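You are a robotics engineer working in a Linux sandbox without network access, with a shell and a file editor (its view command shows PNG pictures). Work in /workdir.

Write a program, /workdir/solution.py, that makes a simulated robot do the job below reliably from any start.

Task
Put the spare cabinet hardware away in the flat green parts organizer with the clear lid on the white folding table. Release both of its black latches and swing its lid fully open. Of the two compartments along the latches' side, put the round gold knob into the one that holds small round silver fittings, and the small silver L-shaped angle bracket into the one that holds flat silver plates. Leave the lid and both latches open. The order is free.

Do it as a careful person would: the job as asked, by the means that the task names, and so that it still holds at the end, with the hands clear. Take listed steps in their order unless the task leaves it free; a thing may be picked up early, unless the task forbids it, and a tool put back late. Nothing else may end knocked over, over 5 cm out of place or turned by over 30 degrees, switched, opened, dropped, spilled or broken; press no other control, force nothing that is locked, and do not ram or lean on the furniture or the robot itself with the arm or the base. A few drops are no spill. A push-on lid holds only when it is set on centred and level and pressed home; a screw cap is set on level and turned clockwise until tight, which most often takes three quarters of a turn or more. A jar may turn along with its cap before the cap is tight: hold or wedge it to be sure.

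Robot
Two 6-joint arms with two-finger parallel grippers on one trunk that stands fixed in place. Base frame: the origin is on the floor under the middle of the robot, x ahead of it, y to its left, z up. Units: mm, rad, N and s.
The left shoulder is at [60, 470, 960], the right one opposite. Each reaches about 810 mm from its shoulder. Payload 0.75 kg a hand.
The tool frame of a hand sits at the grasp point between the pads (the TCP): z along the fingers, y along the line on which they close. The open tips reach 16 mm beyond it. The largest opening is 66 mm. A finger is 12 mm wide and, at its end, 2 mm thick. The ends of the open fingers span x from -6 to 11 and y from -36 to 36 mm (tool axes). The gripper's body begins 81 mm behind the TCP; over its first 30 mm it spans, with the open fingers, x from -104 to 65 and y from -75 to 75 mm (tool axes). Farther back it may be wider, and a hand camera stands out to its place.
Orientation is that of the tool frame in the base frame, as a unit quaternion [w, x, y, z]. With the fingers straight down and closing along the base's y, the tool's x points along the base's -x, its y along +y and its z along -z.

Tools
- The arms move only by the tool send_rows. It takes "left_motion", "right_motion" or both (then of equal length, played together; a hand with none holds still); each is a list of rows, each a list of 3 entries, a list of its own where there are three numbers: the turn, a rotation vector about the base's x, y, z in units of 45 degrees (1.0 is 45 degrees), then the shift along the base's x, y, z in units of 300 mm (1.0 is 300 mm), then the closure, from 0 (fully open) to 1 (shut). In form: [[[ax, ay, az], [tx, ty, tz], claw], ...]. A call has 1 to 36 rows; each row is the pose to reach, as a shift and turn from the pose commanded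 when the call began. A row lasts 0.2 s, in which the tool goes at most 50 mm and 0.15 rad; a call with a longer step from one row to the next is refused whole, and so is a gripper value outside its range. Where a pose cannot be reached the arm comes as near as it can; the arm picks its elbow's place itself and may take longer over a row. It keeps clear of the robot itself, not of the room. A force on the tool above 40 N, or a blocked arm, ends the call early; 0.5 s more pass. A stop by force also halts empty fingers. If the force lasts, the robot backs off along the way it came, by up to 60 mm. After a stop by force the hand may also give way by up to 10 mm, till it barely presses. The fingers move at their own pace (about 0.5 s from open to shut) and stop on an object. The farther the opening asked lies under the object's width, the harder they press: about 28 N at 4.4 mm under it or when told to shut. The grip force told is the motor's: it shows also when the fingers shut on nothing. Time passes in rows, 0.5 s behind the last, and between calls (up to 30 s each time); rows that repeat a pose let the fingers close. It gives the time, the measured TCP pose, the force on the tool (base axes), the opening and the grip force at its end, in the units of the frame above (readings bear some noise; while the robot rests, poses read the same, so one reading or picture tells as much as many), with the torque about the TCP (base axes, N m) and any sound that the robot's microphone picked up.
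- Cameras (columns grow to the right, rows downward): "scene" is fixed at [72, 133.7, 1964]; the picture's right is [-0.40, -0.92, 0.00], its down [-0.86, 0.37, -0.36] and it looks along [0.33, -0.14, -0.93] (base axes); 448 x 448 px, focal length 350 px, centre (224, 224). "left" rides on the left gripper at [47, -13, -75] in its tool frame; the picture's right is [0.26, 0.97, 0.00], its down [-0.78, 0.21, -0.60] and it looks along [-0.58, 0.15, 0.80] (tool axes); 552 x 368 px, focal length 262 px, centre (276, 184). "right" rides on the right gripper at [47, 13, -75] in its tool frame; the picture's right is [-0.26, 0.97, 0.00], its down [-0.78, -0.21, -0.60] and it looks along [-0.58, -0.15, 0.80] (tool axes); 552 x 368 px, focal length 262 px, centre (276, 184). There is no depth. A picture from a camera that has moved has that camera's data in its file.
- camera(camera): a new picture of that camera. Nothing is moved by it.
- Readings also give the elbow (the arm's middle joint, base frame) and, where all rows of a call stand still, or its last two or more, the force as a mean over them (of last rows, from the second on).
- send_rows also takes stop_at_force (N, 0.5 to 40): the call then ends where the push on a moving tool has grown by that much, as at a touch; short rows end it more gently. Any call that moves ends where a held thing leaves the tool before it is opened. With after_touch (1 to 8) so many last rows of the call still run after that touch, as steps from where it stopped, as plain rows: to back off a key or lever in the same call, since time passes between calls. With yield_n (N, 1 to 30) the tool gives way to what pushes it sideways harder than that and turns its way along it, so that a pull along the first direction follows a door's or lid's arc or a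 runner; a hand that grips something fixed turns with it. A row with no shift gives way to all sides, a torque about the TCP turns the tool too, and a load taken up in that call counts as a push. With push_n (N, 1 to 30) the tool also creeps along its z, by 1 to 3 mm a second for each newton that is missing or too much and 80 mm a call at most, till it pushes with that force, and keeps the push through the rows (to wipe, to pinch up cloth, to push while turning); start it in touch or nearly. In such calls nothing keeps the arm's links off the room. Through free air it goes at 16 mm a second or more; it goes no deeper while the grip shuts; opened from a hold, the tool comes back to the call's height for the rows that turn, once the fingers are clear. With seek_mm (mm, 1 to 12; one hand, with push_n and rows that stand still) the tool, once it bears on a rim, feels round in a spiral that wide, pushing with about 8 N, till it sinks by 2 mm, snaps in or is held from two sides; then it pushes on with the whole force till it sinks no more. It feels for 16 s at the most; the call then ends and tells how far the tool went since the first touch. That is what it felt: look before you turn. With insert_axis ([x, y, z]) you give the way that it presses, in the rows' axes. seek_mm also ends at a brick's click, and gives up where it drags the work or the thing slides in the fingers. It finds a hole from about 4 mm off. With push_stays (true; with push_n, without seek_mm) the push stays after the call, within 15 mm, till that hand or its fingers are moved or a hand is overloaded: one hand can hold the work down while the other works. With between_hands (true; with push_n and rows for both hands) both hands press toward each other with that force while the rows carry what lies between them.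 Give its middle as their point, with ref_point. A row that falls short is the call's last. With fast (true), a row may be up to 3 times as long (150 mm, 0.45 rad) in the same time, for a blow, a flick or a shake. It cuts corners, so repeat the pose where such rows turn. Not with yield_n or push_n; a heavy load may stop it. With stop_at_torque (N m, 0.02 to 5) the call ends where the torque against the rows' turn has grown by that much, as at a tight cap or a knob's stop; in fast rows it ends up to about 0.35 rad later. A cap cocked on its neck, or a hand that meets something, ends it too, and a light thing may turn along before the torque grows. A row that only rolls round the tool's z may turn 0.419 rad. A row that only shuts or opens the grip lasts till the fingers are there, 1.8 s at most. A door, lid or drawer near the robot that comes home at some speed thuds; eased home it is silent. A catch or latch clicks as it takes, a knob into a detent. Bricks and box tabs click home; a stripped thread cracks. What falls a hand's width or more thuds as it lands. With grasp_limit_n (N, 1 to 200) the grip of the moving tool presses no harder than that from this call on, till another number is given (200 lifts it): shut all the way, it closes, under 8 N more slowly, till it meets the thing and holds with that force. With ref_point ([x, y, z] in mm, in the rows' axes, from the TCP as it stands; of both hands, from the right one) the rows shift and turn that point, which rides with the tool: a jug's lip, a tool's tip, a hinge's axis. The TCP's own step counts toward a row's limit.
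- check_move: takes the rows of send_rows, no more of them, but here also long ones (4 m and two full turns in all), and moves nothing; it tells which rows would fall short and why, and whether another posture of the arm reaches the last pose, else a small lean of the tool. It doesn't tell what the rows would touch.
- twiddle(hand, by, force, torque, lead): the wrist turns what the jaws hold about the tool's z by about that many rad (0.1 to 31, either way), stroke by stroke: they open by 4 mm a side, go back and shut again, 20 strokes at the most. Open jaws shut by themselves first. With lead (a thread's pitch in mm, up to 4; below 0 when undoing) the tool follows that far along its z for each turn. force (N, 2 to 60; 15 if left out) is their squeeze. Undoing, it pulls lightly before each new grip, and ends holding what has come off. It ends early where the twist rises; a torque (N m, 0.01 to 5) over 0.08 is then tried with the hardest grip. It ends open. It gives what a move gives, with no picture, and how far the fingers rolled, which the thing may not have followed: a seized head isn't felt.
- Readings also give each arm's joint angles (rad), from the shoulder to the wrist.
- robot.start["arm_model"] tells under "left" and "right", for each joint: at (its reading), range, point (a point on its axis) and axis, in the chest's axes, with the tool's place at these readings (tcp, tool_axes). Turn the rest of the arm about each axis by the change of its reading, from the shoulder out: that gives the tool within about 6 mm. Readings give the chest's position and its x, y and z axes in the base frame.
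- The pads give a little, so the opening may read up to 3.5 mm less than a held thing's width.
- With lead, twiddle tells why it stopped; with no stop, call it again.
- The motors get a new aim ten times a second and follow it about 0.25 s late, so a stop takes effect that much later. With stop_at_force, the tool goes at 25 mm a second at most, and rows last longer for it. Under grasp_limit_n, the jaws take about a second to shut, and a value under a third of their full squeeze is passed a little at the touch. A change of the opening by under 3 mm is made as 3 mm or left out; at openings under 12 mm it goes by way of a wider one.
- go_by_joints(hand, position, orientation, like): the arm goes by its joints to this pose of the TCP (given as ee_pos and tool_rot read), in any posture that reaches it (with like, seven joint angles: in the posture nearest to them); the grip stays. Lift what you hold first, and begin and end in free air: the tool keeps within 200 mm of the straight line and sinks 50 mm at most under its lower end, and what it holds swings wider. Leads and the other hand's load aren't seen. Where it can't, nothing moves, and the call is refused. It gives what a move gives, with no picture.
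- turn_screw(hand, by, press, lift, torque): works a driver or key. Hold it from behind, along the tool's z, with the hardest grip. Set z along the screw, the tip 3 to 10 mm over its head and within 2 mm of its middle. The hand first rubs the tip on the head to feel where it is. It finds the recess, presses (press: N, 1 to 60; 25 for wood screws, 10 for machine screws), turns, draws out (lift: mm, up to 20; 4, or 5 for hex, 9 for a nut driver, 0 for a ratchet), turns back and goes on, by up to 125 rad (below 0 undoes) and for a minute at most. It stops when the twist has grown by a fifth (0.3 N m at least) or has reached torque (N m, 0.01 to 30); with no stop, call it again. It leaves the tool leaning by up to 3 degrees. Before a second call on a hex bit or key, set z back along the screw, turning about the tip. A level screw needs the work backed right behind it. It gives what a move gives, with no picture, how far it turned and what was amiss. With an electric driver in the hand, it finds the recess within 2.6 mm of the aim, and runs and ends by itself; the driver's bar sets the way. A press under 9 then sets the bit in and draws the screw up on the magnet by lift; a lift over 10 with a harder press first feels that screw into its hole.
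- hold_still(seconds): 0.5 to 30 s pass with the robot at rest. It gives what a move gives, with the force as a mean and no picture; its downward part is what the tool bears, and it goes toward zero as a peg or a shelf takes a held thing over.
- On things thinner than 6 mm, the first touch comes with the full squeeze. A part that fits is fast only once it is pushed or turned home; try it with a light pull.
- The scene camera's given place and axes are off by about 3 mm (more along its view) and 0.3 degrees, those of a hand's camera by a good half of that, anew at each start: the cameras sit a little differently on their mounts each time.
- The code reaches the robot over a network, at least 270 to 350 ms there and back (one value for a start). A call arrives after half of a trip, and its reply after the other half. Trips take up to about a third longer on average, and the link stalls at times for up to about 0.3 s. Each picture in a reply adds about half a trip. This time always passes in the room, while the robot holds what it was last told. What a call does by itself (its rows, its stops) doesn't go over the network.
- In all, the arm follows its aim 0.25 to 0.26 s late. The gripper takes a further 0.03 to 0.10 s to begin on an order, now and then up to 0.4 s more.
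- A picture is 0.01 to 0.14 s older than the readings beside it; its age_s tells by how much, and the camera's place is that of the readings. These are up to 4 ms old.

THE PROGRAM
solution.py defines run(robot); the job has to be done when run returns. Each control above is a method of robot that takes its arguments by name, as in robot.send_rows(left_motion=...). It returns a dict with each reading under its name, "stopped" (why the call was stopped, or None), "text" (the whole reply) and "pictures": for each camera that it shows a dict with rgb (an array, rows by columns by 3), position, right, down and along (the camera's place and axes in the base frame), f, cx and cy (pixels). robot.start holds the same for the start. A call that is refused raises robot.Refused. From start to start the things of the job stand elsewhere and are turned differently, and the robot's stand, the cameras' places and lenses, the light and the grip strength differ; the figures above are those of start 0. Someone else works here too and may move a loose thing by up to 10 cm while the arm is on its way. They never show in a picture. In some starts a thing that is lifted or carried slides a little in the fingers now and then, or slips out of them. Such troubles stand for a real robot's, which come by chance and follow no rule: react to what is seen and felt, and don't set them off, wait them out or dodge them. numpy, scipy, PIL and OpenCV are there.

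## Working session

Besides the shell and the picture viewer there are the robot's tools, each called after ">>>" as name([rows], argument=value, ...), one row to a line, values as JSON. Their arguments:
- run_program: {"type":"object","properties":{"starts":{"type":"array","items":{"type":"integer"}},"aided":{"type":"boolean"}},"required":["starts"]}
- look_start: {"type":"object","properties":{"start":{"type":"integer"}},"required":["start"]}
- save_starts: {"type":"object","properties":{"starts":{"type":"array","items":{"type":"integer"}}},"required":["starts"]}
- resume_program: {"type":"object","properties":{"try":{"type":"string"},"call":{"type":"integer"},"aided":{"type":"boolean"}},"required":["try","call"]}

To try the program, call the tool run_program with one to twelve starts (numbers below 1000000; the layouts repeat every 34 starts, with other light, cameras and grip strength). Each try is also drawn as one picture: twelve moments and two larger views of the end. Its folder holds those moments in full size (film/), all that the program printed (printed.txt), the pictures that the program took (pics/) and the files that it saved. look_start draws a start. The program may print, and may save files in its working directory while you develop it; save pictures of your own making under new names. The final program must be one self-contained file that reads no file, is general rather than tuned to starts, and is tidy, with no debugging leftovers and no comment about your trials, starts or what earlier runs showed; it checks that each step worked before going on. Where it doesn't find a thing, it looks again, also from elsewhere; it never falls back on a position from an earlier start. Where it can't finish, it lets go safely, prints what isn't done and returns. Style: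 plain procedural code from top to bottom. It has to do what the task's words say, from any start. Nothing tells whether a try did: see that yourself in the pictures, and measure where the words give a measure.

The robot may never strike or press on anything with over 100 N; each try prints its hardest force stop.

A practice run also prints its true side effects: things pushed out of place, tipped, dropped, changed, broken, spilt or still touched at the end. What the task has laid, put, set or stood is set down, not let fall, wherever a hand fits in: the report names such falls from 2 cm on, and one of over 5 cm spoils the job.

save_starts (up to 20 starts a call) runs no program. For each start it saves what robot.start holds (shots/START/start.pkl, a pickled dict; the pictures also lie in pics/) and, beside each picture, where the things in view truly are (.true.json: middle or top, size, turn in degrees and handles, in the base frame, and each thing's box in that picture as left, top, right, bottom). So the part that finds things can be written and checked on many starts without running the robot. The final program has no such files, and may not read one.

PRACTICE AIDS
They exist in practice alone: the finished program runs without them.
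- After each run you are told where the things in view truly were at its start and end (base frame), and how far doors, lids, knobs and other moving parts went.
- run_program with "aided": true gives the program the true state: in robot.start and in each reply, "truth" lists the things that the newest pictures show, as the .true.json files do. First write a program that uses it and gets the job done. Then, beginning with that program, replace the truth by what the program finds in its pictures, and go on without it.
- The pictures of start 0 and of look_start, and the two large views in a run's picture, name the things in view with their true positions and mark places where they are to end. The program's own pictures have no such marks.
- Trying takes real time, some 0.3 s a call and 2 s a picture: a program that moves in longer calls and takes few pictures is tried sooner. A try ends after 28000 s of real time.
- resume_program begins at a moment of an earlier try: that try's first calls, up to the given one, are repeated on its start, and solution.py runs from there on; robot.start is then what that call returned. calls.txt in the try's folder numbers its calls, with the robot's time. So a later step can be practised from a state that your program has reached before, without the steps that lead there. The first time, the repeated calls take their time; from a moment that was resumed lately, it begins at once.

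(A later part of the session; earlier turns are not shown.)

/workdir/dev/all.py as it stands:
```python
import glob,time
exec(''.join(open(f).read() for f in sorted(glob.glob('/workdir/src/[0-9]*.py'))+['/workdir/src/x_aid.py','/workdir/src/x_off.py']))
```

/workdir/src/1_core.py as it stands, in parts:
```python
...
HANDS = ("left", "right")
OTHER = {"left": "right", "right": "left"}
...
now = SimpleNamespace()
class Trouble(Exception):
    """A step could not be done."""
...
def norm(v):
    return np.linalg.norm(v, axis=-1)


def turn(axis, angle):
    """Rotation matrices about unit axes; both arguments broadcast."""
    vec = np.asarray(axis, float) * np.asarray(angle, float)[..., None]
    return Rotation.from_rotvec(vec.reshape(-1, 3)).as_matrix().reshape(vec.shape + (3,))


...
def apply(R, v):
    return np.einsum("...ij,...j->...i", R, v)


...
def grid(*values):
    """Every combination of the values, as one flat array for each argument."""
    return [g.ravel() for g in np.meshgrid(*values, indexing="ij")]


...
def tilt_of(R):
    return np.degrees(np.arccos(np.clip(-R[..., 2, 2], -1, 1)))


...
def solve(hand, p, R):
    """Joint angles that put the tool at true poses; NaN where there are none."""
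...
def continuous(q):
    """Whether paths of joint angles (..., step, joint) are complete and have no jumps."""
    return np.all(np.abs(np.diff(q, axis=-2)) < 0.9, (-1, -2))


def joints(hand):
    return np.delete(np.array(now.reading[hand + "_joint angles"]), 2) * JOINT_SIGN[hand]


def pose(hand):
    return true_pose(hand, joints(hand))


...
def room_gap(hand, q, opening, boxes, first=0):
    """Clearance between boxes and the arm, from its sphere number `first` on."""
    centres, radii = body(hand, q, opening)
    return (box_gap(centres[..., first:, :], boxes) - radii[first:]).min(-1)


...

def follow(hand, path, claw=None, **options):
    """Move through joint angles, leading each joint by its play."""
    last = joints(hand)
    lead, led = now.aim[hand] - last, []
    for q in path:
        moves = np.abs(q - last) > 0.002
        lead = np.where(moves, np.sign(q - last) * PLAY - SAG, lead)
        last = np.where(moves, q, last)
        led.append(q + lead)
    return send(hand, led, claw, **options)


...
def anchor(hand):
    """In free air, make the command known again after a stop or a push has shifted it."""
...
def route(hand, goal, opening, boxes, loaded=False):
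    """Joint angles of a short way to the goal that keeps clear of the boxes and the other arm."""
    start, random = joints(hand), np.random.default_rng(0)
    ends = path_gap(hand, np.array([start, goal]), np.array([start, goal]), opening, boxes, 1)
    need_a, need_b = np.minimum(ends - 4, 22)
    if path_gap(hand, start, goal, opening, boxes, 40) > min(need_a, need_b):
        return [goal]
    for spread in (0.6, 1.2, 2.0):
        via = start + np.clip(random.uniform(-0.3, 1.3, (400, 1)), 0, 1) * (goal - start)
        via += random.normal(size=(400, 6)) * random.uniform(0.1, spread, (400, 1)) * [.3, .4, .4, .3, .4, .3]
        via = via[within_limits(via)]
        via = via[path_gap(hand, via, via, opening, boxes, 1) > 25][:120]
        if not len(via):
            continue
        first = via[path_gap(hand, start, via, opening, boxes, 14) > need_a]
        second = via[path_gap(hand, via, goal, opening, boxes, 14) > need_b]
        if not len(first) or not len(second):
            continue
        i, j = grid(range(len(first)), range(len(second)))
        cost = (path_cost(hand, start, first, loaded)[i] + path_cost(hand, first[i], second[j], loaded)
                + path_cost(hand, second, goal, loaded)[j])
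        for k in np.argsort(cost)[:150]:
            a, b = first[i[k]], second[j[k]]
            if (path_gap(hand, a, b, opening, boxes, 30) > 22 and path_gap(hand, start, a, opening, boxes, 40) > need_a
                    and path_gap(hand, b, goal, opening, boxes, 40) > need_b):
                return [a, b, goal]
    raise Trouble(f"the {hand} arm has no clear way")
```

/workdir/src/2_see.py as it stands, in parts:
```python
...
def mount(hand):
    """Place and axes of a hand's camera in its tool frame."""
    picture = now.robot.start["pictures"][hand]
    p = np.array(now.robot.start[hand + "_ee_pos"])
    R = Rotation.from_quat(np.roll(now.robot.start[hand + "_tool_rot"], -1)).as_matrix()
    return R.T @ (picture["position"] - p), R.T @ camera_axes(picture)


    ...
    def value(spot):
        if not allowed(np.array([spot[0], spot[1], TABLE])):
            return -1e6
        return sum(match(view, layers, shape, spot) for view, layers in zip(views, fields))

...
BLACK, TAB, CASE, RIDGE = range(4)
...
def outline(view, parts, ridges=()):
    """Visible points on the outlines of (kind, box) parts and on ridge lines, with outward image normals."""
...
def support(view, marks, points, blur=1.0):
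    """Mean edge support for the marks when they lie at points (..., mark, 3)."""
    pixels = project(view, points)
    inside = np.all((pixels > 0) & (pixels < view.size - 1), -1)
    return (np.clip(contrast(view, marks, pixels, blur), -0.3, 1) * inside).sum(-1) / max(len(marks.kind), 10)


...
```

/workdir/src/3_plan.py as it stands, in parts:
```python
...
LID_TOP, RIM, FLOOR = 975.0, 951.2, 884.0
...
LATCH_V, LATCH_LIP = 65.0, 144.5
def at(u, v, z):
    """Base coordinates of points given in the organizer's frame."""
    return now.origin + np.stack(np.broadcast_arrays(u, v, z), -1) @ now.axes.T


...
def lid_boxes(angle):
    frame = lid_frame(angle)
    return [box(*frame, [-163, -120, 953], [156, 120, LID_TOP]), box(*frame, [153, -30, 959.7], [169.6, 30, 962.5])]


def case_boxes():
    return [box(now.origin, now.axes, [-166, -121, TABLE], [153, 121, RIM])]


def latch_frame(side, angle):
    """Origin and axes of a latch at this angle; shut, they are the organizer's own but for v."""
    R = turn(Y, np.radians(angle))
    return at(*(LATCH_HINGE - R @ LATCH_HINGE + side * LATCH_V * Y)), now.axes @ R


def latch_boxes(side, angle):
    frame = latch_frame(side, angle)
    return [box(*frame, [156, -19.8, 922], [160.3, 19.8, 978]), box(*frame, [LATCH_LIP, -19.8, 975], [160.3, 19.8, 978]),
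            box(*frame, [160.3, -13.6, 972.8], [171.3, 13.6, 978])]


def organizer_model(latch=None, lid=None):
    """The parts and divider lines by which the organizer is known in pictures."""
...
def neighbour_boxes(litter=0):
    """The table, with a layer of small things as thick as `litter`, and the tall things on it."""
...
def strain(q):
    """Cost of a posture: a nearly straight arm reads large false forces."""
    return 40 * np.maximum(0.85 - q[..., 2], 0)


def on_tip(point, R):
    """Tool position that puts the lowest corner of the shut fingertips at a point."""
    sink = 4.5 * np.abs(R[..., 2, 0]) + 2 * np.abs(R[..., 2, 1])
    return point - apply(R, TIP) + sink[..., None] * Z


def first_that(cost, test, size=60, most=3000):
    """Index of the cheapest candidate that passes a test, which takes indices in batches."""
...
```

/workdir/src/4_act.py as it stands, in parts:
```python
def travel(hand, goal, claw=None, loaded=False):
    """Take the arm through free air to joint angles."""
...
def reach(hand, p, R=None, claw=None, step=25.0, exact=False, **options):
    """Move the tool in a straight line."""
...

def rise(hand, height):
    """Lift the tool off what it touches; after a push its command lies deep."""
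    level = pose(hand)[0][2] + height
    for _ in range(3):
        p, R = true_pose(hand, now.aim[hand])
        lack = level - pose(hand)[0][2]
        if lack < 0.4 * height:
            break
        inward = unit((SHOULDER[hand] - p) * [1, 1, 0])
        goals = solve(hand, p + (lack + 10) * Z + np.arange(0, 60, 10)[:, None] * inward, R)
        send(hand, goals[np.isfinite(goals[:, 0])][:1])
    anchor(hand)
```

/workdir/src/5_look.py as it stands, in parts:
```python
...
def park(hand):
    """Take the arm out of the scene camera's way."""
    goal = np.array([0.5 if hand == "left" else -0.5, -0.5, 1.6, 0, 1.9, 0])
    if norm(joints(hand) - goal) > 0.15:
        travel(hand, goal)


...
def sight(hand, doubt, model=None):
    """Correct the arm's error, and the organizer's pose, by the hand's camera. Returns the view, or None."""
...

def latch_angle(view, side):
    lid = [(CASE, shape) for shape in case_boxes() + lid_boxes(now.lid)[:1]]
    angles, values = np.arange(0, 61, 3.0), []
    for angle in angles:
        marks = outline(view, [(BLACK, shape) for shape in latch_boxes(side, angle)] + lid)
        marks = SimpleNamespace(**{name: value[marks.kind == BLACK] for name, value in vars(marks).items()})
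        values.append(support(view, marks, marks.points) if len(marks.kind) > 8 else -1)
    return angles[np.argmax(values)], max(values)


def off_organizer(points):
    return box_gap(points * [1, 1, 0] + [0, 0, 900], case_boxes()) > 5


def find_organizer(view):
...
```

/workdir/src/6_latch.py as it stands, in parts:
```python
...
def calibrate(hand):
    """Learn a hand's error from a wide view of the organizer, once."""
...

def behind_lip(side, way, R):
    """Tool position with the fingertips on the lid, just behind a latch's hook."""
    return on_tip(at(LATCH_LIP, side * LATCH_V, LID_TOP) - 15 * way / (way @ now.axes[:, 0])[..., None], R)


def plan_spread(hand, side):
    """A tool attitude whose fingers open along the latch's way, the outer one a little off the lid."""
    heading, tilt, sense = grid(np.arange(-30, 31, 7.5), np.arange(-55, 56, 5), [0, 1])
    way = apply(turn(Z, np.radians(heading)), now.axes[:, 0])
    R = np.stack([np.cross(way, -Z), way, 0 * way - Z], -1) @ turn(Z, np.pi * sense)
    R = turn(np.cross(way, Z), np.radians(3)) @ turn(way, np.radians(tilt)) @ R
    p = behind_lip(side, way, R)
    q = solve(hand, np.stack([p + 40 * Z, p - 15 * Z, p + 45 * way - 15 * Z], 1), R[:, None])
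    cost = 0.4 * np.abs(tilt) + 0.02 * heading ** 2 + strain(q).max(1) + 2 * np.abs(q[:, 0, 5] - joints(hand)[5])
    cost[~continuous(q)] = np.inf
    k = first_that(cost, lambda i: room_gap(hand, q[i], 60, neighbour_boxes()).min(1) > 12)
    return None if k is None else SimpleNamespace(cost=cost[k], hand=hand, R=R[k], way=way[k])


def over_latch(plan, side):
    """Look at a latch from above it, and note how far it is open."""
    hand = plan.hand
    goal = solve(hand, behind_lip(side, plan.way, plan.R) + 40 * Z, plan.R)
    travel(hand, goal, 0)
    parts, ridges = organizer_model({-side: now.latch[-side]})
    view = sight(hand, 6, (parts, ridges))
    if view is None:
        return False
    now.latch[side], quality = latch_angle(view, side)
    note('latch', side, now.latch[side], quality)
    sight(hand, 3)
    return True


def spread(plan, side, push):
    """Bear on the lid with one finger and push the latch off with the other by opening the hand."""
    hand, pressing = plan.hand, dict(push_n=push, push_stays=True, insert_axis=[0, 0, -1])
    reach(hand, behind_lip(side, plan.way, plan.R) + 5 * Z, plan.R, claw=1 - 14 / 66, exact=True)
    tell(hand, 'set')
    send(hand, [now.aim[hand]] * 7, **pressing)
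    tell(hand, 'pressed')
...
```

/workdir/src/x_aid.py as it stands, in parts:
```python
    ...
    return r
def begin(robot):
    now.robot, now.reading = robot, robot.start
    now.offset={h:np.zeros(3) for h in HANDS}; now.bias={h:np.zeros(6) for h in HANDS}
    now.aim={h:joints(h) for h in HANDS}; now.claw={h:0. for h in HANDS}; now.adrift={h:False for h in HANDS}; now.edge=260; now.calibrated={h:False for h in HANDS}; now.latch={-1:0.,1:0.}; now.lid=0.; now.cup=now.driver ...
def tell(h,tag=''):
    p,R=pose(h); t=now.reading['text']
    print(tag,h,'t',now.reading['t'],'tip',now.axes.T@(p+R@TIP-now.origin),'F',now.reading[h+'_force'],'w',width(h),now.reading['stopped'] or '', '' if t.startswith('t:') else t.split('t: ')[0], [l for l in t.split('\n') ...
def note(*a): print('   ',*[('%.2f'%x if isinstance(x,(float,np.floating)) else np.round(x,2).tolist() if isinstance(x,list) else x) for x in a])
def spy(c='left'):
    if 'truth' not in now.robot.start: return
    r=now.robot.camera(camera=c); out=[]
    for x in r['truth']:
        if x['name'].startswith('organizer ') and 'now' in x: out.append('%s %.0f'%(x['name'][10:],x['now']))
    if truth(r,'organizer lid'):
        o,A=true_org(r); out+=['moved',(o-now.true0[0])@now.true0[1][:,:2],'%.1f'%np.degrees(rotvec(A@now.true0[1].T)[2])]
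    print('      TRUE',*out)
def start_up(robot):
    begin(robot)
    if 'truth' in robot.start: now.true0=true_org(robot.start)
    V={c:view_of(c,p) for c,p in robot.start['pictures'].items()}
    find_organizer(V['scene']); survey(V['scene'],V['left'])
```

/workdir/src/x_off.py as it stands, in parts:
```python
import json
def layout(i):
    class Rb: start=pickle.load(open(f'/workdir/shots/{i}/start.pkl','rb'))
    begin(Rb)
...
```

View /workdir/start0/pics/000_scene.png

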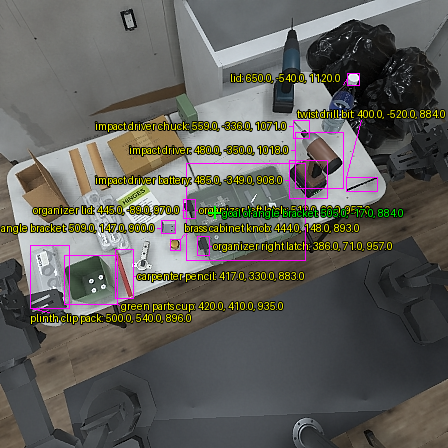

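```bash
cd /workdir; python - <<'E'
import re
s=open('src/1_core.py').read()
s=s.replace('''def follow(hand, path, claw=None, **options):
    """Move through joint angles, leading each joint by its play."""
    last = joints(hand)
    lead, led = now.aim[hand] - last, []
    for q in path:
''','''def nudge(hand, shift=0 * Z, spin=0 * Z, rows=3, claw=None, **options):
    """Shift and turn the command, wherever a push has left it."""
    now.claw[hand] = now.claw[hand] if claw is None else claw
    count = int(max(norm(shift) / 40, norm(spin) / 0.12)) + 1
    shares = np.minimum(np.arange(1, max(rows, count) + 1) / count, 1)
    motion = [[(s * spin / (np.pi / 4)).tolist(), (s * shift / 300).tolist(), float(now.claw[hand])] for s in shares]
    now.reading = now.robot.send_rows(**{hand + "_motion": motion}, **options)
    now.adrift[hand] = True
    return not now.reading["stopped"]


def follow(hand, path, claw=None, **options):
    """Move through those joint angles of a path that exist, leading each joint by its play."""
    last = joints(hand)
    lead, led = now.aim[hand] - last, []
    for q in path[np.isfinite(path[:, 0])]:
''')
s=s.replace('''    start, random = joints(hand), np.random.default_rng(0)
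''','''    if not np.isfinite(goal).all():
        raise Trouble(f"the {hand} arm can't reach its goal")
    start, random = joints(hand), np.random.default_rng(0)
''')
open('src/1_core.py','w').write(s)
s=open('src/4_act.py').read()
a=s.index('def rise')
s=s[:a]+'''def rise(hand, height):
    """Lift the tool off what it touches; after a push its command lies deep."""
    level = pose(hand)[0][2] + height
    for _ in range(3):
        lack = level - pose(hand)[0][2]
        if lack < 0.4 * height:
            break
        nudge(hand, (lack + 10) * Z, rows=1)
    anchor(hand)
'''
open('src/4_act.py','w').write(s)
s=open('src/5_look.py').read()
a=s.index('def latch_angle'); b=s.index('def off_organizer')
s=s[:a]+'''def latch_angle(view, side):
    """The angle at which a latch fits the picture best, and its edge support."""
    lid = [(CASE, shape) for shape in case_boxes() + lid_boxes(now.lid)[:1]]
    shifts = at(*grid(np.arange(-3, 3.1, 0.75), np.arange(-3, 3.1, 0.75), [0])) - now.origin
    angles, values = np.arange(0, 61, 5.0), []
    for angle in angles:
        marks = outline(view, [(BLACK, shape) for shape in latch_boxes(side, angle)] + lid)
        marks = SimpleNamespace(**{name: value[marks.kind == BLACK] for name, value in vars(marks).items()})
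        values.append(support(view, marks, marks.points + shifts[:, None]).max() if len(marks.kind) > 8 else -1)
    note('angles', side, np.round(values, 2).tolist())
    return angles[np.argmax(values)], max(values)


'''+s[b:]
open('src/5_look.py','w').write(s)
s=open('src/6_latch.py').read()
a=s.index('def behind_lip')
s=s[:a]+'''def behind_lip(side, way, R):
    """Tool position with the fingertips on the lid, just behind a latch's hook."""
    return on_tip(at(LATCH_LIP, side * LATCH_V, LID_TOP) - 13 * way / (way @ now.axes[:, 0])[..., None], R)


def plan_spread(hand, side):
    """A tool attitude whose fingers open along the latch's way, the outer one a little off the lid."""
    heading, tilt, sense = grid(np.arange(-30, 31, 7.5), np.arange(-55, 56, 5), [0, 1])
    way = apply(turn(Z, np.radians(heading)), now.axes[:, 0])
    R = np.stack([np.cross(way, -Z), way, 0 * way - Z], -1) @ turn(Z, np.pi * sense)
    R = turn(np.cross(way, Z), np.radians(6)) @ turn(way, np.radians(tilt)) @ R
    p, gaze = behind_lip(side, way, R), apply(R, mount(hand)[1][:, 2])
    q = solve(hand, np.stack([p + 60 * Z, p - 15 * Z, p + 45 * way - 15 * Z], 1), R[:, None])
    cost = 0.4 * np.abs(tilt) + 0.02 * heading ** 2 + strain(q).max(1) + 2 * np.abs(q[:, 0, 5] - joints(hand)[5])
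    cost += 60 * np.maximum(gaze[:, 2] + 0.75, 0) + 8 * (1 + side * gaze @ now.axes[:, 1])
    cost[~continuous(q)] = np.inf
    k = first_that(cost, lambda i: room_gap(hand, q[i], 50, neighbour_boxes()).min(1) > 12)
    return None if k is None else SimpleNamespace(cost=cost[k], hand=hand, R=R[k], way=way[k])


def over_latch(plan, side):
    """Look at a latch from above it, and note how far it is open."""
    hand = plan.hand
    travel(hand, solve(hand, behind_lip(side, plan.way, plan.R) + 60 * Z, plan.R), 0)
    view = sight(hand, 10, organizer_model({-side: now.latch[-side]}))
    if view is None:
        return False
    now.latch[side], quality = latch_angle(view, side)
    note('latch', side, now.latch[side], quality)
    sight(hand, 3)
    return True


def spread(plan, side, push, LEAN=5):
    """Bear on the lid with one finger and push the latch off with the other by opening the hand."""
    hand, pressing = plan.hand, dict(push_n=push, push_stays=True, insert_axis=[0, 0, -1])
    lean = lambda: np.degrees(pose(hand)[1][2, 1] * np.sign(plan.way @ plan.R[:, 1]))
    reach(hand, behind_lip(side, plan.way, plan.R) + 5 * Z, plan.R, claw=1 - 8 / 66, exact=True)
    tell(hand, 'set %.1f' % lean())
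    nudge(hand, rows=7, **pressing)
    tell(hand, 'pressed %.1f' % lean())
    for opening, shift in ((8, 0), (8, 0), (24, 7), (36, 6), (48, 6)):
        lack = LEAN - lean()
        if not shift and abs(lack) < 1:
            continue
        done = nudge(hand, shift * plan.way, np.radians(np.clip(lack, 0 if shift else -3, 4)) * np.cross(plan.way, Z),
                     claw=1 - opening / 66, **pressing)
        tell(hand, 'lean %.1f' % lean())
        if shift: spy(hand)
        if not done:
            break
    rise(hand, 60)


def flatten(plan, side):
    """Press a latch that stands partly open out and down to its stop."""
    hand, angles = plan.hand, np.linspace(now.latch[side], 72, 5)
    points = np.array([origin + axes @ [151, 0, 978] for origin, axes in (latch_frame(side, a) for a in angles)])
    path = on_tip(points, plan.R)
    reach(hand, path[0] + 10 * Z, plan.R, claw=1, exact=True)
    follow(hand, solve(hand, path - np.linspace(2, 10, 5)[:, None] * Z, plan.R))
    tell(hand, 'flat')
    spy(hand)
    rise(hand, 50)
'''
open('src/6_latch.py','w').write(s)
E
cat > dev/e17.py <<'E'

def run(robot):
    start_up(robot)
    for side in (1,-1):
        ps=[p for p in (plan_spread(h,side) for h in HANDS) if p]
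        if not ps: print('no plan'); continue
        plan=min(ps,key=lambda p:p.cost); h=plan.hand
        print('side',side,h,'cost %.0f tilt %.0f'%(plan.cost,tilt_of(plan.R)))
        park(OTHER[h]); calibrate(h); plan=plan_spread(h,side)
        over_latch(plan,side); spread(plan,side,17)
        over_latch(plan,side)
        if now.latch[side]>10:
            flatten(plan,side); over_latch(plan,side)
E
python - <<'E'
s=open('/workdir/src/x_aid.py').read()
s=s.replace("def begin(robot):","""import builtins
LOG=[]
def print(*a):
    LOG.append(1)
    with open('log.txt','a') as f: builtins.print(*a,file=f)
def say(*a): print(*a); builtins.print(*a)
def begin(robot):""")
open('/workdir/src/x_aid.py','w').write(s)
s=open('/workdir/src/x_off.py').read()
s=s.replace("import json\n","import json\nprint=builtins.print\n",1)
open('/workdir/src/x_off.py','w').write(s)
E
./mk e17
```

```text
(no output)
```

>>> run_program(starts=[1,2,7,9,19,25], aided=true)

```text
start 1: the program ran to its end; ended at 59 s after 39 calls; force stops 1, the hardest at 40 N; side effects: organizer was pushed out of place; picture: runs/017_start1/film.png
truly, at the start (base frame, mm): organizer left latch middle [467.0, 89.0, 957.0], turned to 0.0 degrees (shut 0.0, open 60.0); organizer right latch middle [337.0, 79.0, 957.0], turned to 0.0 degrees (shut 0.0, open 60.0); organizer lid middle [414.0, -73.0, 970.0], turned to -0.0 degrees (shut 0.0, open 105.0); brass cabinet knob middle [405.0, 222.0, 893.0], turned 88.0 degrees; organizer's front right compartment top [351.0, -3.0, 884.0], turned -174.0 degrees; angle bracket middle [339.0, 206.0, 900.0], turned -102.0 degrees; green parts cup middle [370.0, 460.0, 935.0], turned -90.0 degrees; impact driver middle [430.0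, -300.0, 1018.0], turned 10.0 degrees; cam fitting middle [355.0, 475.0, 890.0], turned -95.0 degrees; cam fitting middle [354.0, 446.0, 890.0], turned -88.0 degrees; twist drill bit middle [350.0, -470.0, 884.0], turned -90.0 degrees; cam fitting middle [385.0, 475.0, 890.0], turned -93.0 degrees; cam fitting middle [386.0, 444.0, 890.0], turned -93.0 degrees; impact driver chuck middle [509.0, -286.0, 1071.0], turned to 0.0 degrees (shut 0.0, open 360.0); carpenter pencil middle [367.0, 380.0, 883.0], turned 0.0 degrees; lid middle [600.0, -490.0, 1120.0], turned -90.0 degrees
truly, at the end (base frame, mm): organizer left latch middle [396.0, -78.0, 958.0], turned to 0.0 degrees (shut 0.0, open 60.0); organizer right latch middle [495.0, 6.0, 957.0], turned to 23.0 degrees (shut 0.0, open 60.0); organizer lid middle [328.0, 78.0, 972.0], turned to -0.0 degrees (shut 0.0, open 105.0); brass cabinet knob middle [405.0, 222.0, 893.0], turned 88.0 degrees; organizer's front right compartment top [421.0, 68.0, 886.0], turned 48.0 degrees; organizer's front left compartment top [342.0, -13.0, 885.0], turned 48.0 degrees; cam fitting middle [386.0, 129.0, 892.0], turned 44.0 degrees; cam fitting middle [373.0, 115.0, 892.0], turned 31.0 degrees; cam fitting middle [352.0, 94.0, 892.0], turned 36.0 degrees; parts organizer middle [330.0, 77.0, 917.0], turned 46.0 degrees; cam fitting middle [340.0, 82.0, 891.0], turned 36.0 degrees; hinge mounting plate middle [357.0, -2.0, 890.0], turned 46.0 degrees; hinge mounting plate middle [322.0, 36.0, 890.0], turned 46.0 degrees; hinge mounting plate middle [323.0, -37.0, 889.0], turned 46.0 degrees; hinge mounting plate middle [287.0, 0.0, 889.0], turned 46.0 degrees; folding table middle [594.0, 50.0, 440.0], turned -91.0 degrees
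truly, parts that move: organizer left latch turns from 0 (shut) to 60 (open) degrees: 0 at the start, 0 to 0 on the way, 0 at the end; organizer right latch turns from 0 (shut) to 60 (open) degrees: 0 at the start, 0 to 39.1 on the way, 23 at the end; organizer lid turns from 0 (shut) to 105 (open) degrees: -0 at the start, -0 to -0 on the way, -0 at the end; impact driver chuck turns from 0 (shut) to 360 (open) degrees: 0 at the start, 0 to 0 on the way, 0 at the end

start 2: the program ran to its end; ended at 74 s after 53 calls; force stops 0; side effects: organizer was pushed out of place; picture: runs/017_start2/film.png
truly, at the start (base frame, mm): organizer left latch middle [550.0, -3.0, 957.0], turned to 0.0 degrees (shut 0.0, open 60.0); organizer right latch middle [421.0, 12.0, 957.0], turned to 0.0 degrees (shut 0.0, open 60.0); organizer lid middle [467.0, -152.0, 970.0], turned to -0.0 degrees (shut 0.0, open 105.0); brass cabinet knob middle [387.0, 104.0, 893.0], turned -83.0 degrees; organizer's front right compartment top [419.0, -72.0, 884.0], turned 175.0 degrees; angle bracket middle [303.0, 110.0, 900.0], turned 112.0 degrees; organizer's front left compartment top [533.0, -85.0, 884.0], turned 175.0 degrees; impact driver middle [380.0, -400.0, 1018.0], turned 10.0 degrees; impact driver chuck middle [459.0, -386.0, 1071.0], turned to 0.0 degrees (shut 0.0, open 360.0); green parts cup middle [320.0, 360.0, 935.0], turned -90.0 degrees; impact driver battery middle [385.0, -399.0, 908.0], turned 10.0 degrees; lid middle [550.0, -590.0, 1120.0], turned -90.0 degrees; plinth clip pack middle [400.0, 490.0, 896.0], turned 0.0 degrees; cam fitting middle [305.0, 375.0, 890.0], turned -95.0 degrees; cam fitting middle [335.0, 375.0, 890.0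], turned -93.0 degrees; twist drill bit middle [300.0, -570.0, 884.0], turned -90.0 degrees
truly, at the end (base frame, mm): organizer left latch middle [699.0, -65.0, 957.0], turned to 0.0 degrees (shut 0.0, open 60.0); organizer right latch middle [575.0, -19.0, 947.0], turned to 46.4 degrees (shut 0.0, open 60.0); organizer lid middle [608.0, -209.0, 970.0], turned to -0.0 degrees (shut 0.0, open 105.0); brass cabinet knob middle [387.0, 104.0, 893.0], turned -83.0 degrees; angle bracket middle [303.0, 110.0, 900.0], turned 112.0 degrees; organizer's front left compartment top [676.0, -146.0, 884.0], turned 172.0 degrees; cam fitting middle [547.0, -99.0, 890.0], turned 166.0 degrees; cam fitting middle [537.0, -161.0, 890.0], turned 171.0 degrees; hinge mounting plate middle [661.0, -115.0, 889.0], turned 172.0 degrees; folding table middle [544.0, -50.0, 440.0], turned -91.0 degrees; light strip carton middle [710.0, 66.0, 910.0], turned -82.0 degrees; parts organizer middle [608.0, -207.0, 916.0], turned 170.0 degrees; hinge mounting plate middle [650.0, -179.0, 889.0], turned 169.0 degrees; hinge mounting plate middle [709.0, -122.0, 889.0], turned 171.0 degrees; hinge leaflet middle [520.0, 155.0, 880.0], its own corners [[434.0, 190.0, 880.0], [461.0, 84.0, 880.0], [606.0, 120.0, 880.0], [579.0, 226.0, 881.0]], 100% lying open; hinge mounting plate middle [698.0, -184.0, 889.0], turned 175.0 degrees
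truly, parts that move: organizer left latch turns from 0 (shut) to 60 (open) degrees: 0 at the start, 0 to 0 on the way, 0 at the end; organizer right latch turns from 0 (shut) to 60 (open) degrees: 0 at the start, 0 to 46.4 on the way, 46.4 at the end; organizer lid turns from 0 (shut) to 105 (open) degrees: -0 at the start, -0 to -0 on the way, -0 at the end; impact driver chuck turns from 0 (shut) to 360 (open) degrees: 0 at the start, 0 to 0 on the way, 0 at the end; impact driver battery release catch turns from 0 (shut) to 14 (open) degrees: -0 at the start, -0 to -0 on the way, -0 at the end

start 7: the program ran to its end; ended at 84 s after 62 calls; force stops 0; side effects: none; picture: runs/017_start7/film.png
truly, at the start (base frame, mm): organizer left latch middle [419.0, -166.0, 957.0], turned to 0.0 degrees (shut 0.0, open 60.0); organizer right latch middle [548.0, -179.0, 957.0], turned to 0.0 degrees (shut 0.0, open 60.0); organizer lid middle [500.0, -16.0, 970.0], turned to -0.0 degrees (shut 0.0, open 105.0); brass cabinet knob middle [458.0, 212.0, 893.0], turned -1.0 degrees; organizer's front right compartment top [549.0, -95.0, 884.0], turned -4.0 degrees; angle bracket middle [323.0, 211.0, 900.0], turned -96.0 degrees; green parts cup middle [370.0, 460.0, 935.0], turned -90.0 degrees; impact driver middle [430.0, -300.0, 1018.0], turned 10.0 degrees; cam fitting middle [355.0, 475.0, 890.0], turned -95.0 degrees; cam fitting middle [354.0, 446.0, 890.0], turned -88.0 degrees; twist drill bit middle [350.0, -470.0, 884.0], turned -90.0 degrees; cam fitting middle [385.0, 475.0, 890.0], turned -93.0 degrees; cam fitting middle [386.0, 444.0, 890.0], turned -93.0 degrees; impact driver chuck middle [509.0, -286.0, 1071.0], turned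 to 0.0 degrees (shut 0.0, open 360.0); carpenter pencil middle [367.0, 380.0, 883.0], turned 0.0 degrees; lid middle [600.0, -490.0, 1120.0], turned -90.0 degrees
truly, at the end (base frame, mm): organizer left latch middle [417.0, -195.0, 941.0], turned to 60.0 degrees (shut 0.0, open 60.0); organizer right latch middle [546.0, -211.0, 941.0], turned to 60.0 degrees (shut 0.0, open 60.0); organizer lid middle [505.0, -19.0, 970.0], turned to -0.0 degrees (shut 0.0, open 105.0); brass cabinet knob middle [458.0, 212.0, 893.0], turned -1.0 degrees; organizer's front right compartment top [552.0, -99.0, 884.0], turned -5.0 degrees; angle bracket middle [323.0, 211.0, 900.0], turned -96.0 degrees; organizer's front left compartment top [439.0, -85.0, 884.0], turned -5.0 degrees; impact driver middle [430.0, -301.0, 1018.0], turned 9.0 degrees; impact driver direction switch middle [442.0, -302.0, 1039.0], slid to 0.0 (shut 0.0, open 7.0); hinge mounting plate middle [411.0, -113.0, 889.0], turned -7.0 degrees; hinge mounting plate middle [459.0, -118.0, 889.0], turned -5.0 degrees; impact driver chuck middle [509.0, -288.0, 1071.0], turned to 0.0 degrees (shut 0.0, open 360.0); hinge mounting plate middle [419.0, -50.0, 889.0], turned -2.0 degrees; hinge mounting plate middle [467.0, -55.0, 889.0], turned -8.0 degrees; cam fitting middle [526.0, -125.0, 890.0], turned -2.0 degrees; impact driver battery middle [435.0, -300.0, 908.0], turned 9.0 degrees
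truly, parts that move: organizer left latch turns from 0 (shut) to 60 (open) degrees: 0 at the start, 0 to 60 on the way, 60 at the end; organizer right latch turns from 0 (shut) to 60 (open) degrees: 0 at the start, 0 to 60 on the way, 60 at the end; organizer lid turns from 0 (shut) to 105 (open) degrees: -0 at the start, -0 to -0 on the way, -0 at the end; impact driver chuck turns from 0 (shut) to 360 (open) degrees: 0 at the start, 0 to 0 on the way, 0 at the end; impact driver direction switch slides from 0 (shut) to 7 (open) mm: 0 at the start, 0 to 0 on the way, 0 at the end; impact driver battery release catch turns from 0 (shut) to 14 (open) degrees: -0 at the start, -0 to -0 on the way, -0 at the end; impact driver trigger slides from 0 (shut) to 8 (open) mm: -0 at the start, -0 to -0 on the way, -0 at the end

start 9: the program ran to its end; ended at 69 s after 53 calls; force stops 0; side effects: none; picture: runs/017_start9/film.png
truly, at the start (base frame, mm): organizer left latch middle [543.0, 87.0, 957.0], turned to 0.0 degrees (shut 0.0, open 60.0); organizer right latch middle [415.0, 70.0, 957.0], turned to 0.0 degrees (shut 0.0, open 60.0); organizer lid middle [500.0, -78.0, 970.0], turned to -0.0 degrees (shut 0.0, open 105.0); brass cabinet knob middle [473.0, 177.0, 893.0], turned -84.0 degrees; angle bracket middle [405.0, 159.0, 900.0], turned 152.0 degrees; organizer's front left compartment top [546.0, 3.0, 884.0], turned -171.0 degrees; impact driver middle [480.0, -350.0, 1018.0], turned 10.0 degrees; green parts cup middle [420.0, 410.0, 935.0], turned -90.0 degrees; twist drill bit middle [400.0, -520.0, 884.0], turned -90.0 degrees; cam fitting middle [404.0, 396.0, 890.0], turned -88.0 degrees; cam fitting middle [435.0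, 425.0, 890.0], turned -93.0 degrees; impact driver chuck middle [559.0, -336.0, 1071.0], turned to 0.0 degrees (shut 0.0, open 360.0); cam fitting middle [436.0, 394.0, 890.0], turned -93.0 degrees; carpenter pencil middle [417.0, 330.0, 883.0], turned 0.0 degrees; impact driver battery middle [485.0, -349.0, 908.0], turned 10.0 degrees; plinth clip pack middle [500.0, 540.0, 896.0], turned 0.0 degrees
truly, at the end (base frame, mm): organizer left latch middle [536.0, 119.0, 957.0], turned to 0.0 degrees (shut 0.0, open 60.0); organizer right latch middle [403.0, 120.0, 941.0], turned to 60.0 degrees (shut 0.0, open 60.0); organizer lid middle [504.0, -49.0, 970.0], turned to -0.0 degrees (shut 0.0, open 105.0); brass cabinet knob middle [473.0, 177.0, 893.0], turned -84.0 degrees; angle bracket middle [405.0, 159.0, 900.0], turned 152.0 degrees; organizer's front left compartment top [545.0, 36.0, 884.0], turned -166.0 degrees; hinge mounting plate middle [517.0, 56.0, 889.0], turned -167.0 degrees; hinge mounting plate middle [565.0, 64.0, 889.0], turned -169.0 degrees; hinge mounting plate middle [528.0, -6.0, 889.0], turned -169.0 degrees; cam fitting middle [450.0, 44.0, 890.0], turned -164.0 degrees; hinge mounting plate middle [575.0, 1.0, 889.0], turned -166.0 degrees; parts organizer middle [504.0, -47.0, 916.0], turned -168.0 degrees; cam fitting middle [463.0, -16.0, 890.0], turned -174.0 degrees; cam fitting middle [404.0, 36.0, 890.0], turned -170.0 degrees; cam fitting middle [416.0, -25.0, 890.0], turned -169.0 degrees; door damper middle [572.0, -92.0, 891.0], turned -167.0 degrees
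truly, parts that move: organizer left latch turns from 0 (shut) to 60 (open) degrees: 0 at the start, 0 to 0 on the way, 0 at the end; organizer right latch turns from 0 (shut) to 60 (open) degrees: 0 at the start, 0 to 60 on the way, 60 at the end; organizer lid turns from 0 (shut) to 105 (open) degrees: -0 at the start, -0 to -0 on the way, -0 at the end; impact driver chuck turns from 0 (shut) to 360 (open) degrees: 0 at the start, 0 to 0 on the way, 0 at the end

start 19: the program ran to its end; ended at 75 s after 60 calls; force stops 0; side effects: none; picture: runs/017_start19/film.png
truly, at the start (base frame, mm): organizer left latch middle [465.0, 127.0, 957.0], turned to 0.0 degrees (shut 0.0, open 60.0); organizer right latch middle [335.0, 127.0, 957.0], turned to 0.0 degrees (shut 0.0, open 60.0); organizer lid middle [400.0, -31.0, 970.0], turned to -0.0 degrees (shut 0.0, open 105.0); brass cabinet knob middle [408.0, 229.0, 893.0], turned -102.0 degrees; organizer's front right compartment top [343.0, 43.0, 884.0], turned -178.0 degrees; angle bracket middle [326.0, 179.0, 900.0], turned 173.0 degrees; organizer's front left compartment top [457.0, 43.0, 884.0], turned -178.0 degrees; green parts cup middle [370.0, 460.0, 935.0], turned -90.0 degrees; impact driver middle [430.0, -300.0, 1018.0], turned 10.0 degrees; cam fitting middle [355.0, 475.0, 890.0], turned -95.0 degrees; cam fitting middle [354.0, 446.0, 890.0], turned -88.0 degrees; twist drill bit middle [350.0, -470.0, 884.0], turned -90.0 degrees; cam fitting middle [385.0, 475.0, 890.0], turned -93.0 degrees; cam fitting middle [386.0, 444.0, 890.0], turned -93.0 degrees; impact driver chuck middle [509.0, -286.0, 1071.0], turned to 0.0 degrees (shut 0.0, open 360.0); carpenter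 pencil middle [367.0, 380.0, 883.0], turned 0.0 degrees
truly, at the end (base frame, mm): organizer left latch middle [463.0, 177.0, 941.0], turned to 59.2 degrees (shut 0.0, open 60.0); organizer right latch middle [333.0, 172.0, 941.0], turned to 60.0 degrees (shut 0.0, open 60.0); organizer lid middle [405.0, -11.0, 970.0], turned to -0.0 degrees (shut 0.0, open 105.0); brass cabinet knob middle [408.0, 229.0, 893.0], turned -102.0 degrees; organizer's front right compartment top [345.0, 61.0, 884.0], turned -176.0 degrees; angle bracket middle [326.0, 179.0, 900.0], turned 172.0 degrees; organizer's front left compartment top [459.0, 65.0, 884.0], turned -176.0 degrees; hinge mounting plate middle [434.0, 93.0, 889.0], turned -176.0 degrees; hinge mounting plate middle [483.0, 96.0, 889.0], turned -178.0 degrees; hinge mounting plate middle [436.0, 31.0, 889.0], turned -179.0 degrees; hinge mounting plate middle [485.0, 33.0, 889.0], turned -173.0 degrees; cam fitting middle [367.0, 89.0, 890.0], turned -172.0 degrees; parts organizer middle [405.0, -9.0, 916.0], turned -178.0 degrees; cam fitting middle [371.0, 28.0, 890.0], turned 177.0 degrees; cam fitting middle [320.0, 87.0, 890.0], turned -179.0 degrees; cam fitting middle [322.0, 25.0, 890.0], turned -178.0 degrees
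truly, parts that move: organizer left latch turns from 0 (shut) to 60 (open) degrees: 0 at the start, 0 to 60 on the way, 59.2 at the end; organizer right latch turns from 0 (shut) to 60 (open) degrees: 0 at the start, 0 to 60 on the way, 60 at the end; organizer lid turns from 0 (shut) to 105 (open) degrees: -0 at the start, -0 to -0 on the way, -0 at the end; impact driver chuck turns from 0 (shut) to 360 (open) degrees: 0 at the start, 0 to 0 on the way, 0 at the end

start 25: the program ran to its end; ended at 59 s after 45 calls; force stops 0; side effects: organizer was pushed out of place; organizer left latch is still touched; picture: runs/017_start25/film.png
truly, at the start (base frame, mm): organizer left latch middle [233.0, -51.0, 957.0], turned to 0.0 degrees (shut 0.0, open 60.0); organizer right latch middle [231.0, -181.0, 957.0], turned to 0.0 degrees (shut 0.0, open 60.0); organizer lid middle [390.0, -119.0, 970.0], turned to -0.0 degrees (shut 0.0, open 105.0); brass cabinet knob middle [405.0, 52.0, 893.0], turned -142.0 degrees; angle bracket middle [312.0, 73.0, 900.0], turned 115.0 degrees; impact driver middle [380.0, -450.0, 1018.0], turned 10.0 degrees; impact driver chuck middle [459.0, -436.0, 1071.0], turned to 0.0 degrees (shut 0.0, open 360.0); impact driver battery middle [385.0, -449.0, 908.0], turned 10.0 degrees; plinth clip pack middle [400.0, 440.0, 896.0], turned 0.0 degrees; green parts cup middle [320.0, 310.0, 935.0], turned -90.0 degrees; lid middle [550.0, -640.0, 1120.0], turned -90.0 degrees; cam fitting middle [305.0, 325.0, 890.0], turned -95.0 degrees; cam fitting middle [335.0, 325.0, 890.0], turned -93.0 degrees; twist drill bit middle [300.0, -620.0, 884.0], turned -90.0 degrees; cam fitting middle [304.0, 296.0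, 890.0], turned -88.0 degrees; cam fitting middle [336.0, 294.0, 890.0], turned -93.0 degrees
truly, at the end (base frame, mm): organizer left latch middle [226.0, -50.0, 1007.0], turned to 27.5 degrees (shut 0.0, open 60.0); organizer right latch middle [212.0, -180.0, 1000.0], turned to 60.0 degrees (shut 0.0, open 60.0); organizer lid middle [400.0, -114.0, 997.0], turned to -0.0 degrees (shut 0.0, open 105.0); brass cabinet knob middle [405.0, 52.0, 893.0], turned -142.0 degrees; organizer's front right compartment top [313.0, -173.0, 926.0], turned -88.0 degrees; angle bracket middle [312.0, 73.0, 900.0], turned 115.0 degrees; organizer's front left compartment top [313.0, -60.0, 923.0], turned -88.0 degrees; hinge mounting plate middle [291.0, -34.0, 930.0], turned -89.0 degrees; hinge mounting plate middle [291.0, -83.0, 932.0], turned -87.0 degrees; hinge mounting plate middle [353.0, -34.0, 920.0], turned -85.0 degrees; hinge mounting plate middle [353.0, -83.0, 922.0], turned -91.0 degrees; parts organizer middle [389.0, -116.0, 944.0], turned -90.0 degrees; cam fitting middle [292.0, -197.0, 936.0], turned -94.0 degrees; cup hinge middle [350.0, 150.0, 888.0], turned -30.0 degrees; door damper middle [507.0, -54.0, 899.0], turned -87.0 degrees; carpenter pencil middle [317.0, 230.0, 883.0], turned 0.0 degrees
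truly, parts that move: organizer left latch turns from 0 (shut) to 60 (open) degrees: 0 at the start, 0 to 27.8 on the way, 27.5 at the end; organizer right latch turns from 0 (shut) to 60 (open) degrees: 0 at the start, 0 to 60 on the way, 60 at the end; organizer lid turns from 0 (shut) to 105 (open) degrees: -0 at the start, -0 to -0 on the way, -0 at the end; impact driver chuck turns from 0 (shut) to 360 (open) degrees: 0 at the start, 0 to 0 on the way, 0 at the end
```

```bash
cd /workdir; for s in 1 2 25; do echo "== $s"; cut -c1-200 runs/017_start$s/log.txt; done
```

```text
== 1
    organizer 37652.40 [0.9399999976158142, 0.38999998569488525]
side 1 left cost 16 tilt 8
    sight left 0.83 [-0.2  0.5  0.2  0.9 -0.6  0.2  0.1 -0.6 -0.3 -0.   0.1 -0. ]
    sight left 0.92 [-0.1 -0.6 -0.4  0.6  0.1  0.1 -0.1 -0.   0.5  0.3  0.2  0.1]
    angles 1 [0.96, 0.9, 0.24, 0.25, 0.14, 0.07, 0.06, 0.03, 0.03, 0.02, 0.02, 0.02, 0.03]
    latch 1 0.00 0.96
    sight left 0.92 [-0.3 -0.2 -0.1  0.2  0.2  0.1 -0.2 -0.1  0.3  0.3  0.3 -0.2]
set 6.5 left t 15.7 tip [130.6  68.  981.8] F [0.5, 0.5, -7.1] w 8.9   
pressed 3.6 left t 18.0 tip [128.2  67.3 977.2] F [9.3, -14.6, 21.9] w 8.1   
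lean 3.9 left t 19.6 tip [128.7  67.1 976.4] F [3.8, -7.4, 25.2] w 8.1   
lean 4.2 left t 21.1 tip [128.6  66.8 976.3] F [1.5, -4.4, 29.1] w 7.8   
lean 5.1 left t 22.9 tip [132.5  66.8 977.5] F [2.0, -4.6, 4.6] w 26.3 stopped in row 3 (left hand): the force on the tool passed its limit at 40 N (the readings are from after the stop); the commande
      TRUE left latch 0 right latch 7 lid -0 moved [-1.1  0.7] 0.6
    sight left 0.27 [-0.6  0.8  0.5 -1.3  0.3  0.1 -0.4 -0.2 -0.5  2.5  1.4 -1.8]
side -1 left cost 28 tilt 31
travel stopped left t 30.7 tip [ 136.2   22.2 1027.9] F [3.3, -1.9, 2.2] w 65.9 stopped in row 9 (left hand): the arm was blocked (hand on something outside); the commanded pose is now the measured on
    sight left 0.05 [-0.2 -0.2 -0.  -0.4  0.3 -0.  -0.2 -0.   0.2  1.4  0.1 -1.2]
set 6.1 left t 41.3 tip [129.5 -62.  984.5] F [-2.7, 5.5, -8.4] w 8.9   
pressed 3.6 left t 43.6 tip [127.2 -64.1 978.7] F [9.6, -13.5, 15.7] w 8.1   
lean 3.9 left t 45.1 tip [126.9 -63.9 978.5] F [-0.9, -1.2, 16.9] w 8.1   
lean 4.3 left t 46.6 tip [126.3 -63.5 978.6] F [-5.0, 5.8, 17.4] w 8.1   
lean 4.3 left t 48.0 tip [129.  -67.2 979.5] F [10.8, -16.2, 27.6] w 24.1   
      TRUE left latch 0 right latch 23 lid -0 moved [153.8  70.3] -139.0
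lean 4.6 left t 50.1 tip [133.1 -68.5 979.7] F [9.2, -11.2, 21.5] w 36.6   
      TRUE left latch 0 right latch 23 lid -0 moved [152.   70.3] -139.4
lean 4.6 left t 52.2 tip [137.4 -69.1 980.7] F [15.5, -23.1, 27.1] w 48.8   
      TRUE left latch 0 right latch 23 lid -0 moved [151.   69.4] -139.4
    sight left -0.01 [ 0.  -0.  -0.   0.1 -0.   0.   0.   0.   0.  -0.2 -0.1  0.2]
== 2
    organizer 39513.51 [0.8999999761581421, 0.3700000047683716]
side 1 right cost 26 tilt 31
    sight right 0.85 [-0.2 -0.5 -0.3  0.2 -0.2 -0.5 -0.  -0.5  0.1  0.   0.1 -0.1]
    sight right 0.90 [-0.   0.   0.  -0.  -0.1 -0.   0.  -0.  -0.  -0.   0.2 -0.2]
    angles 1 [0.99, 0.59, 0.21, 0.15, 0.09, 0.11, 0.13, 0.14, 0.16, 0.12, 0.12, 0.1, 0.06]
    latch 1 0.00 0.99
    sight right 0.94 [-0.  -0.2 -0.1 -0.   0.   0.2 -0.  -0.   0.1  0.   0.1  0.1]
set 5.5 right t 19.7 tip [133.   64.3 981.8] F [9.1, 19.7, 6.7] w 7.4   
pressed 7.6 right t 21.9 tip [133.6  62.5 981.8] F [1.5, 10.8, 19.3] w 7.5   
lean 6.1 right t 23.4 tip [133.5  62.9 982.5] F [-3.6, -1.1, 17.0] w 7.2   
lean 5.4 right t 24.9 tip [133.5  62.2 981.2] F [-8.3, -6.1, 18.1] w 7.2   
lean 4.7 right t 26.3 tip [139.3  62.5 982.5] F [-12.7, -15.2, 20.6] w 24.1   
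      TRUE left latch 0 right latch 6 lid -0 moved [-0.4 -0.2] -1.1
lean 5.2 right t 28.5 tip [143.8  62.5 983.1] F [-14.9, -18.3, 21.3] w 35.6   
      TRUE left latch 0 right latch 17 lid -0 moved [-1.5 -0.9] -1.7
lean 4.2 right t 30.5 tip [145.1  61.2 982.7] F [-19.4, -20.9, 22.5] w 39.8   
      TRUE left latch 0 right latch 22 lid -0 moved [-0.9 -4.3] -1.1
    sight right 0.53 [ 0.   0.1  0.1  0.1  0.2 -0.1 -0.1 -0.1 -0.1  0.5  0.5 -0.7]
    angles 1 [0.32, 0.35, 0.23, 0.18, 0.27, 0.36, 0.4, 0.46, 0.45, 0.47, 0.49, 0.51, 0.39]
    latch 1 55.00 0.51
    sight right 0.47 [-0.  -0.3 -0.2  0.1 -0.   0.4 -0.1 -0.1  0.2  0.2  0.1  0.2]
flat right t 42.1 tip [179.4  67.7 983.2] F [-9.1, -22.7, -4.8] w 0.0   
      TRUE left latch 0 right latch 29 lid -0 moved [ 5.7 13.6] -9.9
    sight right 0.41 [ 0.6 -0.  -0.2  0.6 -0.9 -0.1 -0.1  0.5  0.   0.4 -3.2 -0.6]
side -1 right cost 37 tilt 55
    sight right 0.00 [-0.8  0.   0.1 -0.4  0.4 -0.9  0.4  0.2 -0.6  0.1  1.9  0.4]
set 5.4 right t 55.9 tip [132.1 -67.1 984.6] F [-10.9, -13.5, -6.1] w 8.5   
pressed 8.4 right t 58.2 tip [136.5 -68.8 984.5] F [9.3, 16.3, 14.3] w 9.3   
lean 6.4 right t 59.7 tip [136.4 -68.1 984.7] F [-1.2, 1.6, 15.8] w 9.3   
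lean 5.4 right t 61.3 tip [137.2 -68.8 983.5] F [-6.1, -5.2, 16.0] w 9.5   
lean 2.2 right t 62.7 tip [139.6 -69.9 981.4] F [-11.7, -12.2, 19.0] w 24.8   
      TRUE left latch 0 right latch 46 lid -0 moved [ -38.2 -143.5] -2.8
lean 4.0 right t 64.8 tip [144.2 -68.5 982.9] F [-12.3, -11.0, 22.4] w 36.2   
      TRUE left latch 0 right latch 46 lid -0 moved [ -39.2 -143.6] -2.8
lean 5.0 right t 66.9 tip [149.6 -68.5 984.3] F [-15.0, -14.7, 22.5] w 48.6   
      TRUE left latch 0 right latch 46 lid -0 moved [ -39.  -144.6] -2.8
    sight right 0.17 [ 0.8  0.2 -0.   0.9 -0.6  0.5 -0.2  0.5 -0.1  1.3 -3.1 -1. ]
== 25
    organizer 37328.11 [0.8299999833106995, 0.30000001192092896]
side 1 right cost 5 tilt 6
    sight right 0.66 [-0.4 -0.2 -0.2  0.9 -0.2  2.   0.   0.2  0.5 -0.  -0.   0.2]
    sight right 0.77 [-0.1 -0.1 -0.1  0.2  0.2  0.1  0.  -0.1  0.2 -0.1  0.5  0.2]
    angles 1 [0.47, 0.4, 0.12, 0.22, 0.24, 0.1, 0.1, 0.08, 0.06, 0.06, 0.06, 0.06, 0.05]
    latch 1 0.00 0.47
    sight right 0.68 [-0.1 -0.1 -0.1  0.3  0.  -0.1  0.2 -0.1  0.1 -0.3  0.1 -0.3]
set 6.1 right t 15.1 tip [131.1  62.1 983.9] F [-0.1, 0.6, -7.8] w 8.6   
pressed 4.3 right t 17.3 tip [128.8  59.8 979.1] F [1.8, 2.9, 23.6] w 7.8   
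lean 4.2 right t 18.8 tip [130.2  58.2 980. ] F [10.4, 7.2, 23.7] w 21.9   
      TRUE left latch 0 right latch 0 lid -0 moved [-2. -1.] 0.0
lean 4.4 right t 20.7 tip [134.1  58.7 979.8] F [12.1, 7.8, 25.7] w 36.5   
      TRUE left latch 0 right latch 12 lid -0 moved [-2. -0.] 0.0
lean 4.9 right t 22.6 tip [139.3  58.5 980.6] F [9.9, 2.9, 22.7] w 48.1   
      TRUE left latch 0 right latch 23 lid -0 moved [-3.  -1.1] 0.0
    sight right 0.78 [-0.   0.   0.   0.2  0.1  0.   0.  -0.  -0.  -0.   0.1  0.1]
    angles 1 [0.31, 0.56, 0.61, 0.27, 0.47, 0.63, 0.54, 0.34, 0.29, 0.22, 0.18, 0.16, 0.12]
    latch 1 25.00 0.63
    sight right 0.70 [-0.1 -0.3 -0.2  0.1  0.   0.1  0.  -0.1  0.2 -0.   0.2 -0. ]
flat right t 32.6 tip [210.1  65.3 937.9] F [-0.4, 0.6, 11.1] w 0.0   
      TRUE left latch 0 right latch 60 lid -0 moved [-8.  -0.5] 0.6
    sight right 0.80 [ 0.1  0.   0.1  0.3  0.  -0.  -0.1 -0.  -0.1  0.5  0.   0.1]
    angles 1 [0.17, 0.3, 0.32, 0.1, 0.26, 0.22, 0.25, 0.23, 0.28, 0.29, 0.3, 0.33, 0.34]
    latch 1 60.00 0.34
    sight right 0.68 [-0.1 -0.1 -0.1  0.1  0.1 -0.   0.  -0.   0.2 -0.1  0.1 -0.1]
side -1 right cost 10 tilt 6
    sight right 0.57 [-0.   0.   0.  -0.1  0.1 -0.   0.1  0.   0.  -0.4 -0.1 -0. ]
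    angles -1 [0.38, 0.26, 0.01, 0.08, 0.06, 0.01, 0.01, 0.01, 0.01, 0.01, 0.0, 0.0, 0.01]
    latch -1 0.00 0.38
    sight right 0.44 [ 0.1 -0.  -0.   0.   0.1 -0.   0.   0.1  0.1 -0.  -0.2  0.1]
set 5.8 right t 46.7 tip [130.7 -64.8 979.5] F [10.7, 16.2, 8.7] w 8.4   
pressed 4.5 right t 48.9 tip [130.3 -64.5 979.7] F [5.8, 7.8, 23.2] w 8.1   
lean 5.3 right t 50.3 tip [140.  -68.3 981.1] F [4.3, 9.9, 23.7] w 25.9   
      TRUE left latch 20 right latch 60 lid -0 moved [-13.   -1.3] 0.0
lean 3.8 right t 52.2 tip [141.1 -68.5 980.7] F [6.5, 14.3, 23.6] w 30.2   
      TRUE left latch 25 right latch 60 lid -0 moved [-15.   -2.3] 0.0
lean 3.5 right t 54.1 tip [142.  -67.4 980.3] F [6.2, 16.2, 25.4] w 31.6   
      TRUE left latch 26 right latch 60 lid -0 moved [-15.   -2.3] 0.0
    sight right 0.15 [-0.1  0.4 -0.  -0.3 -1.1 -0.1  0.3  0.3 -0.4 -2.  -2.   1.6]
```

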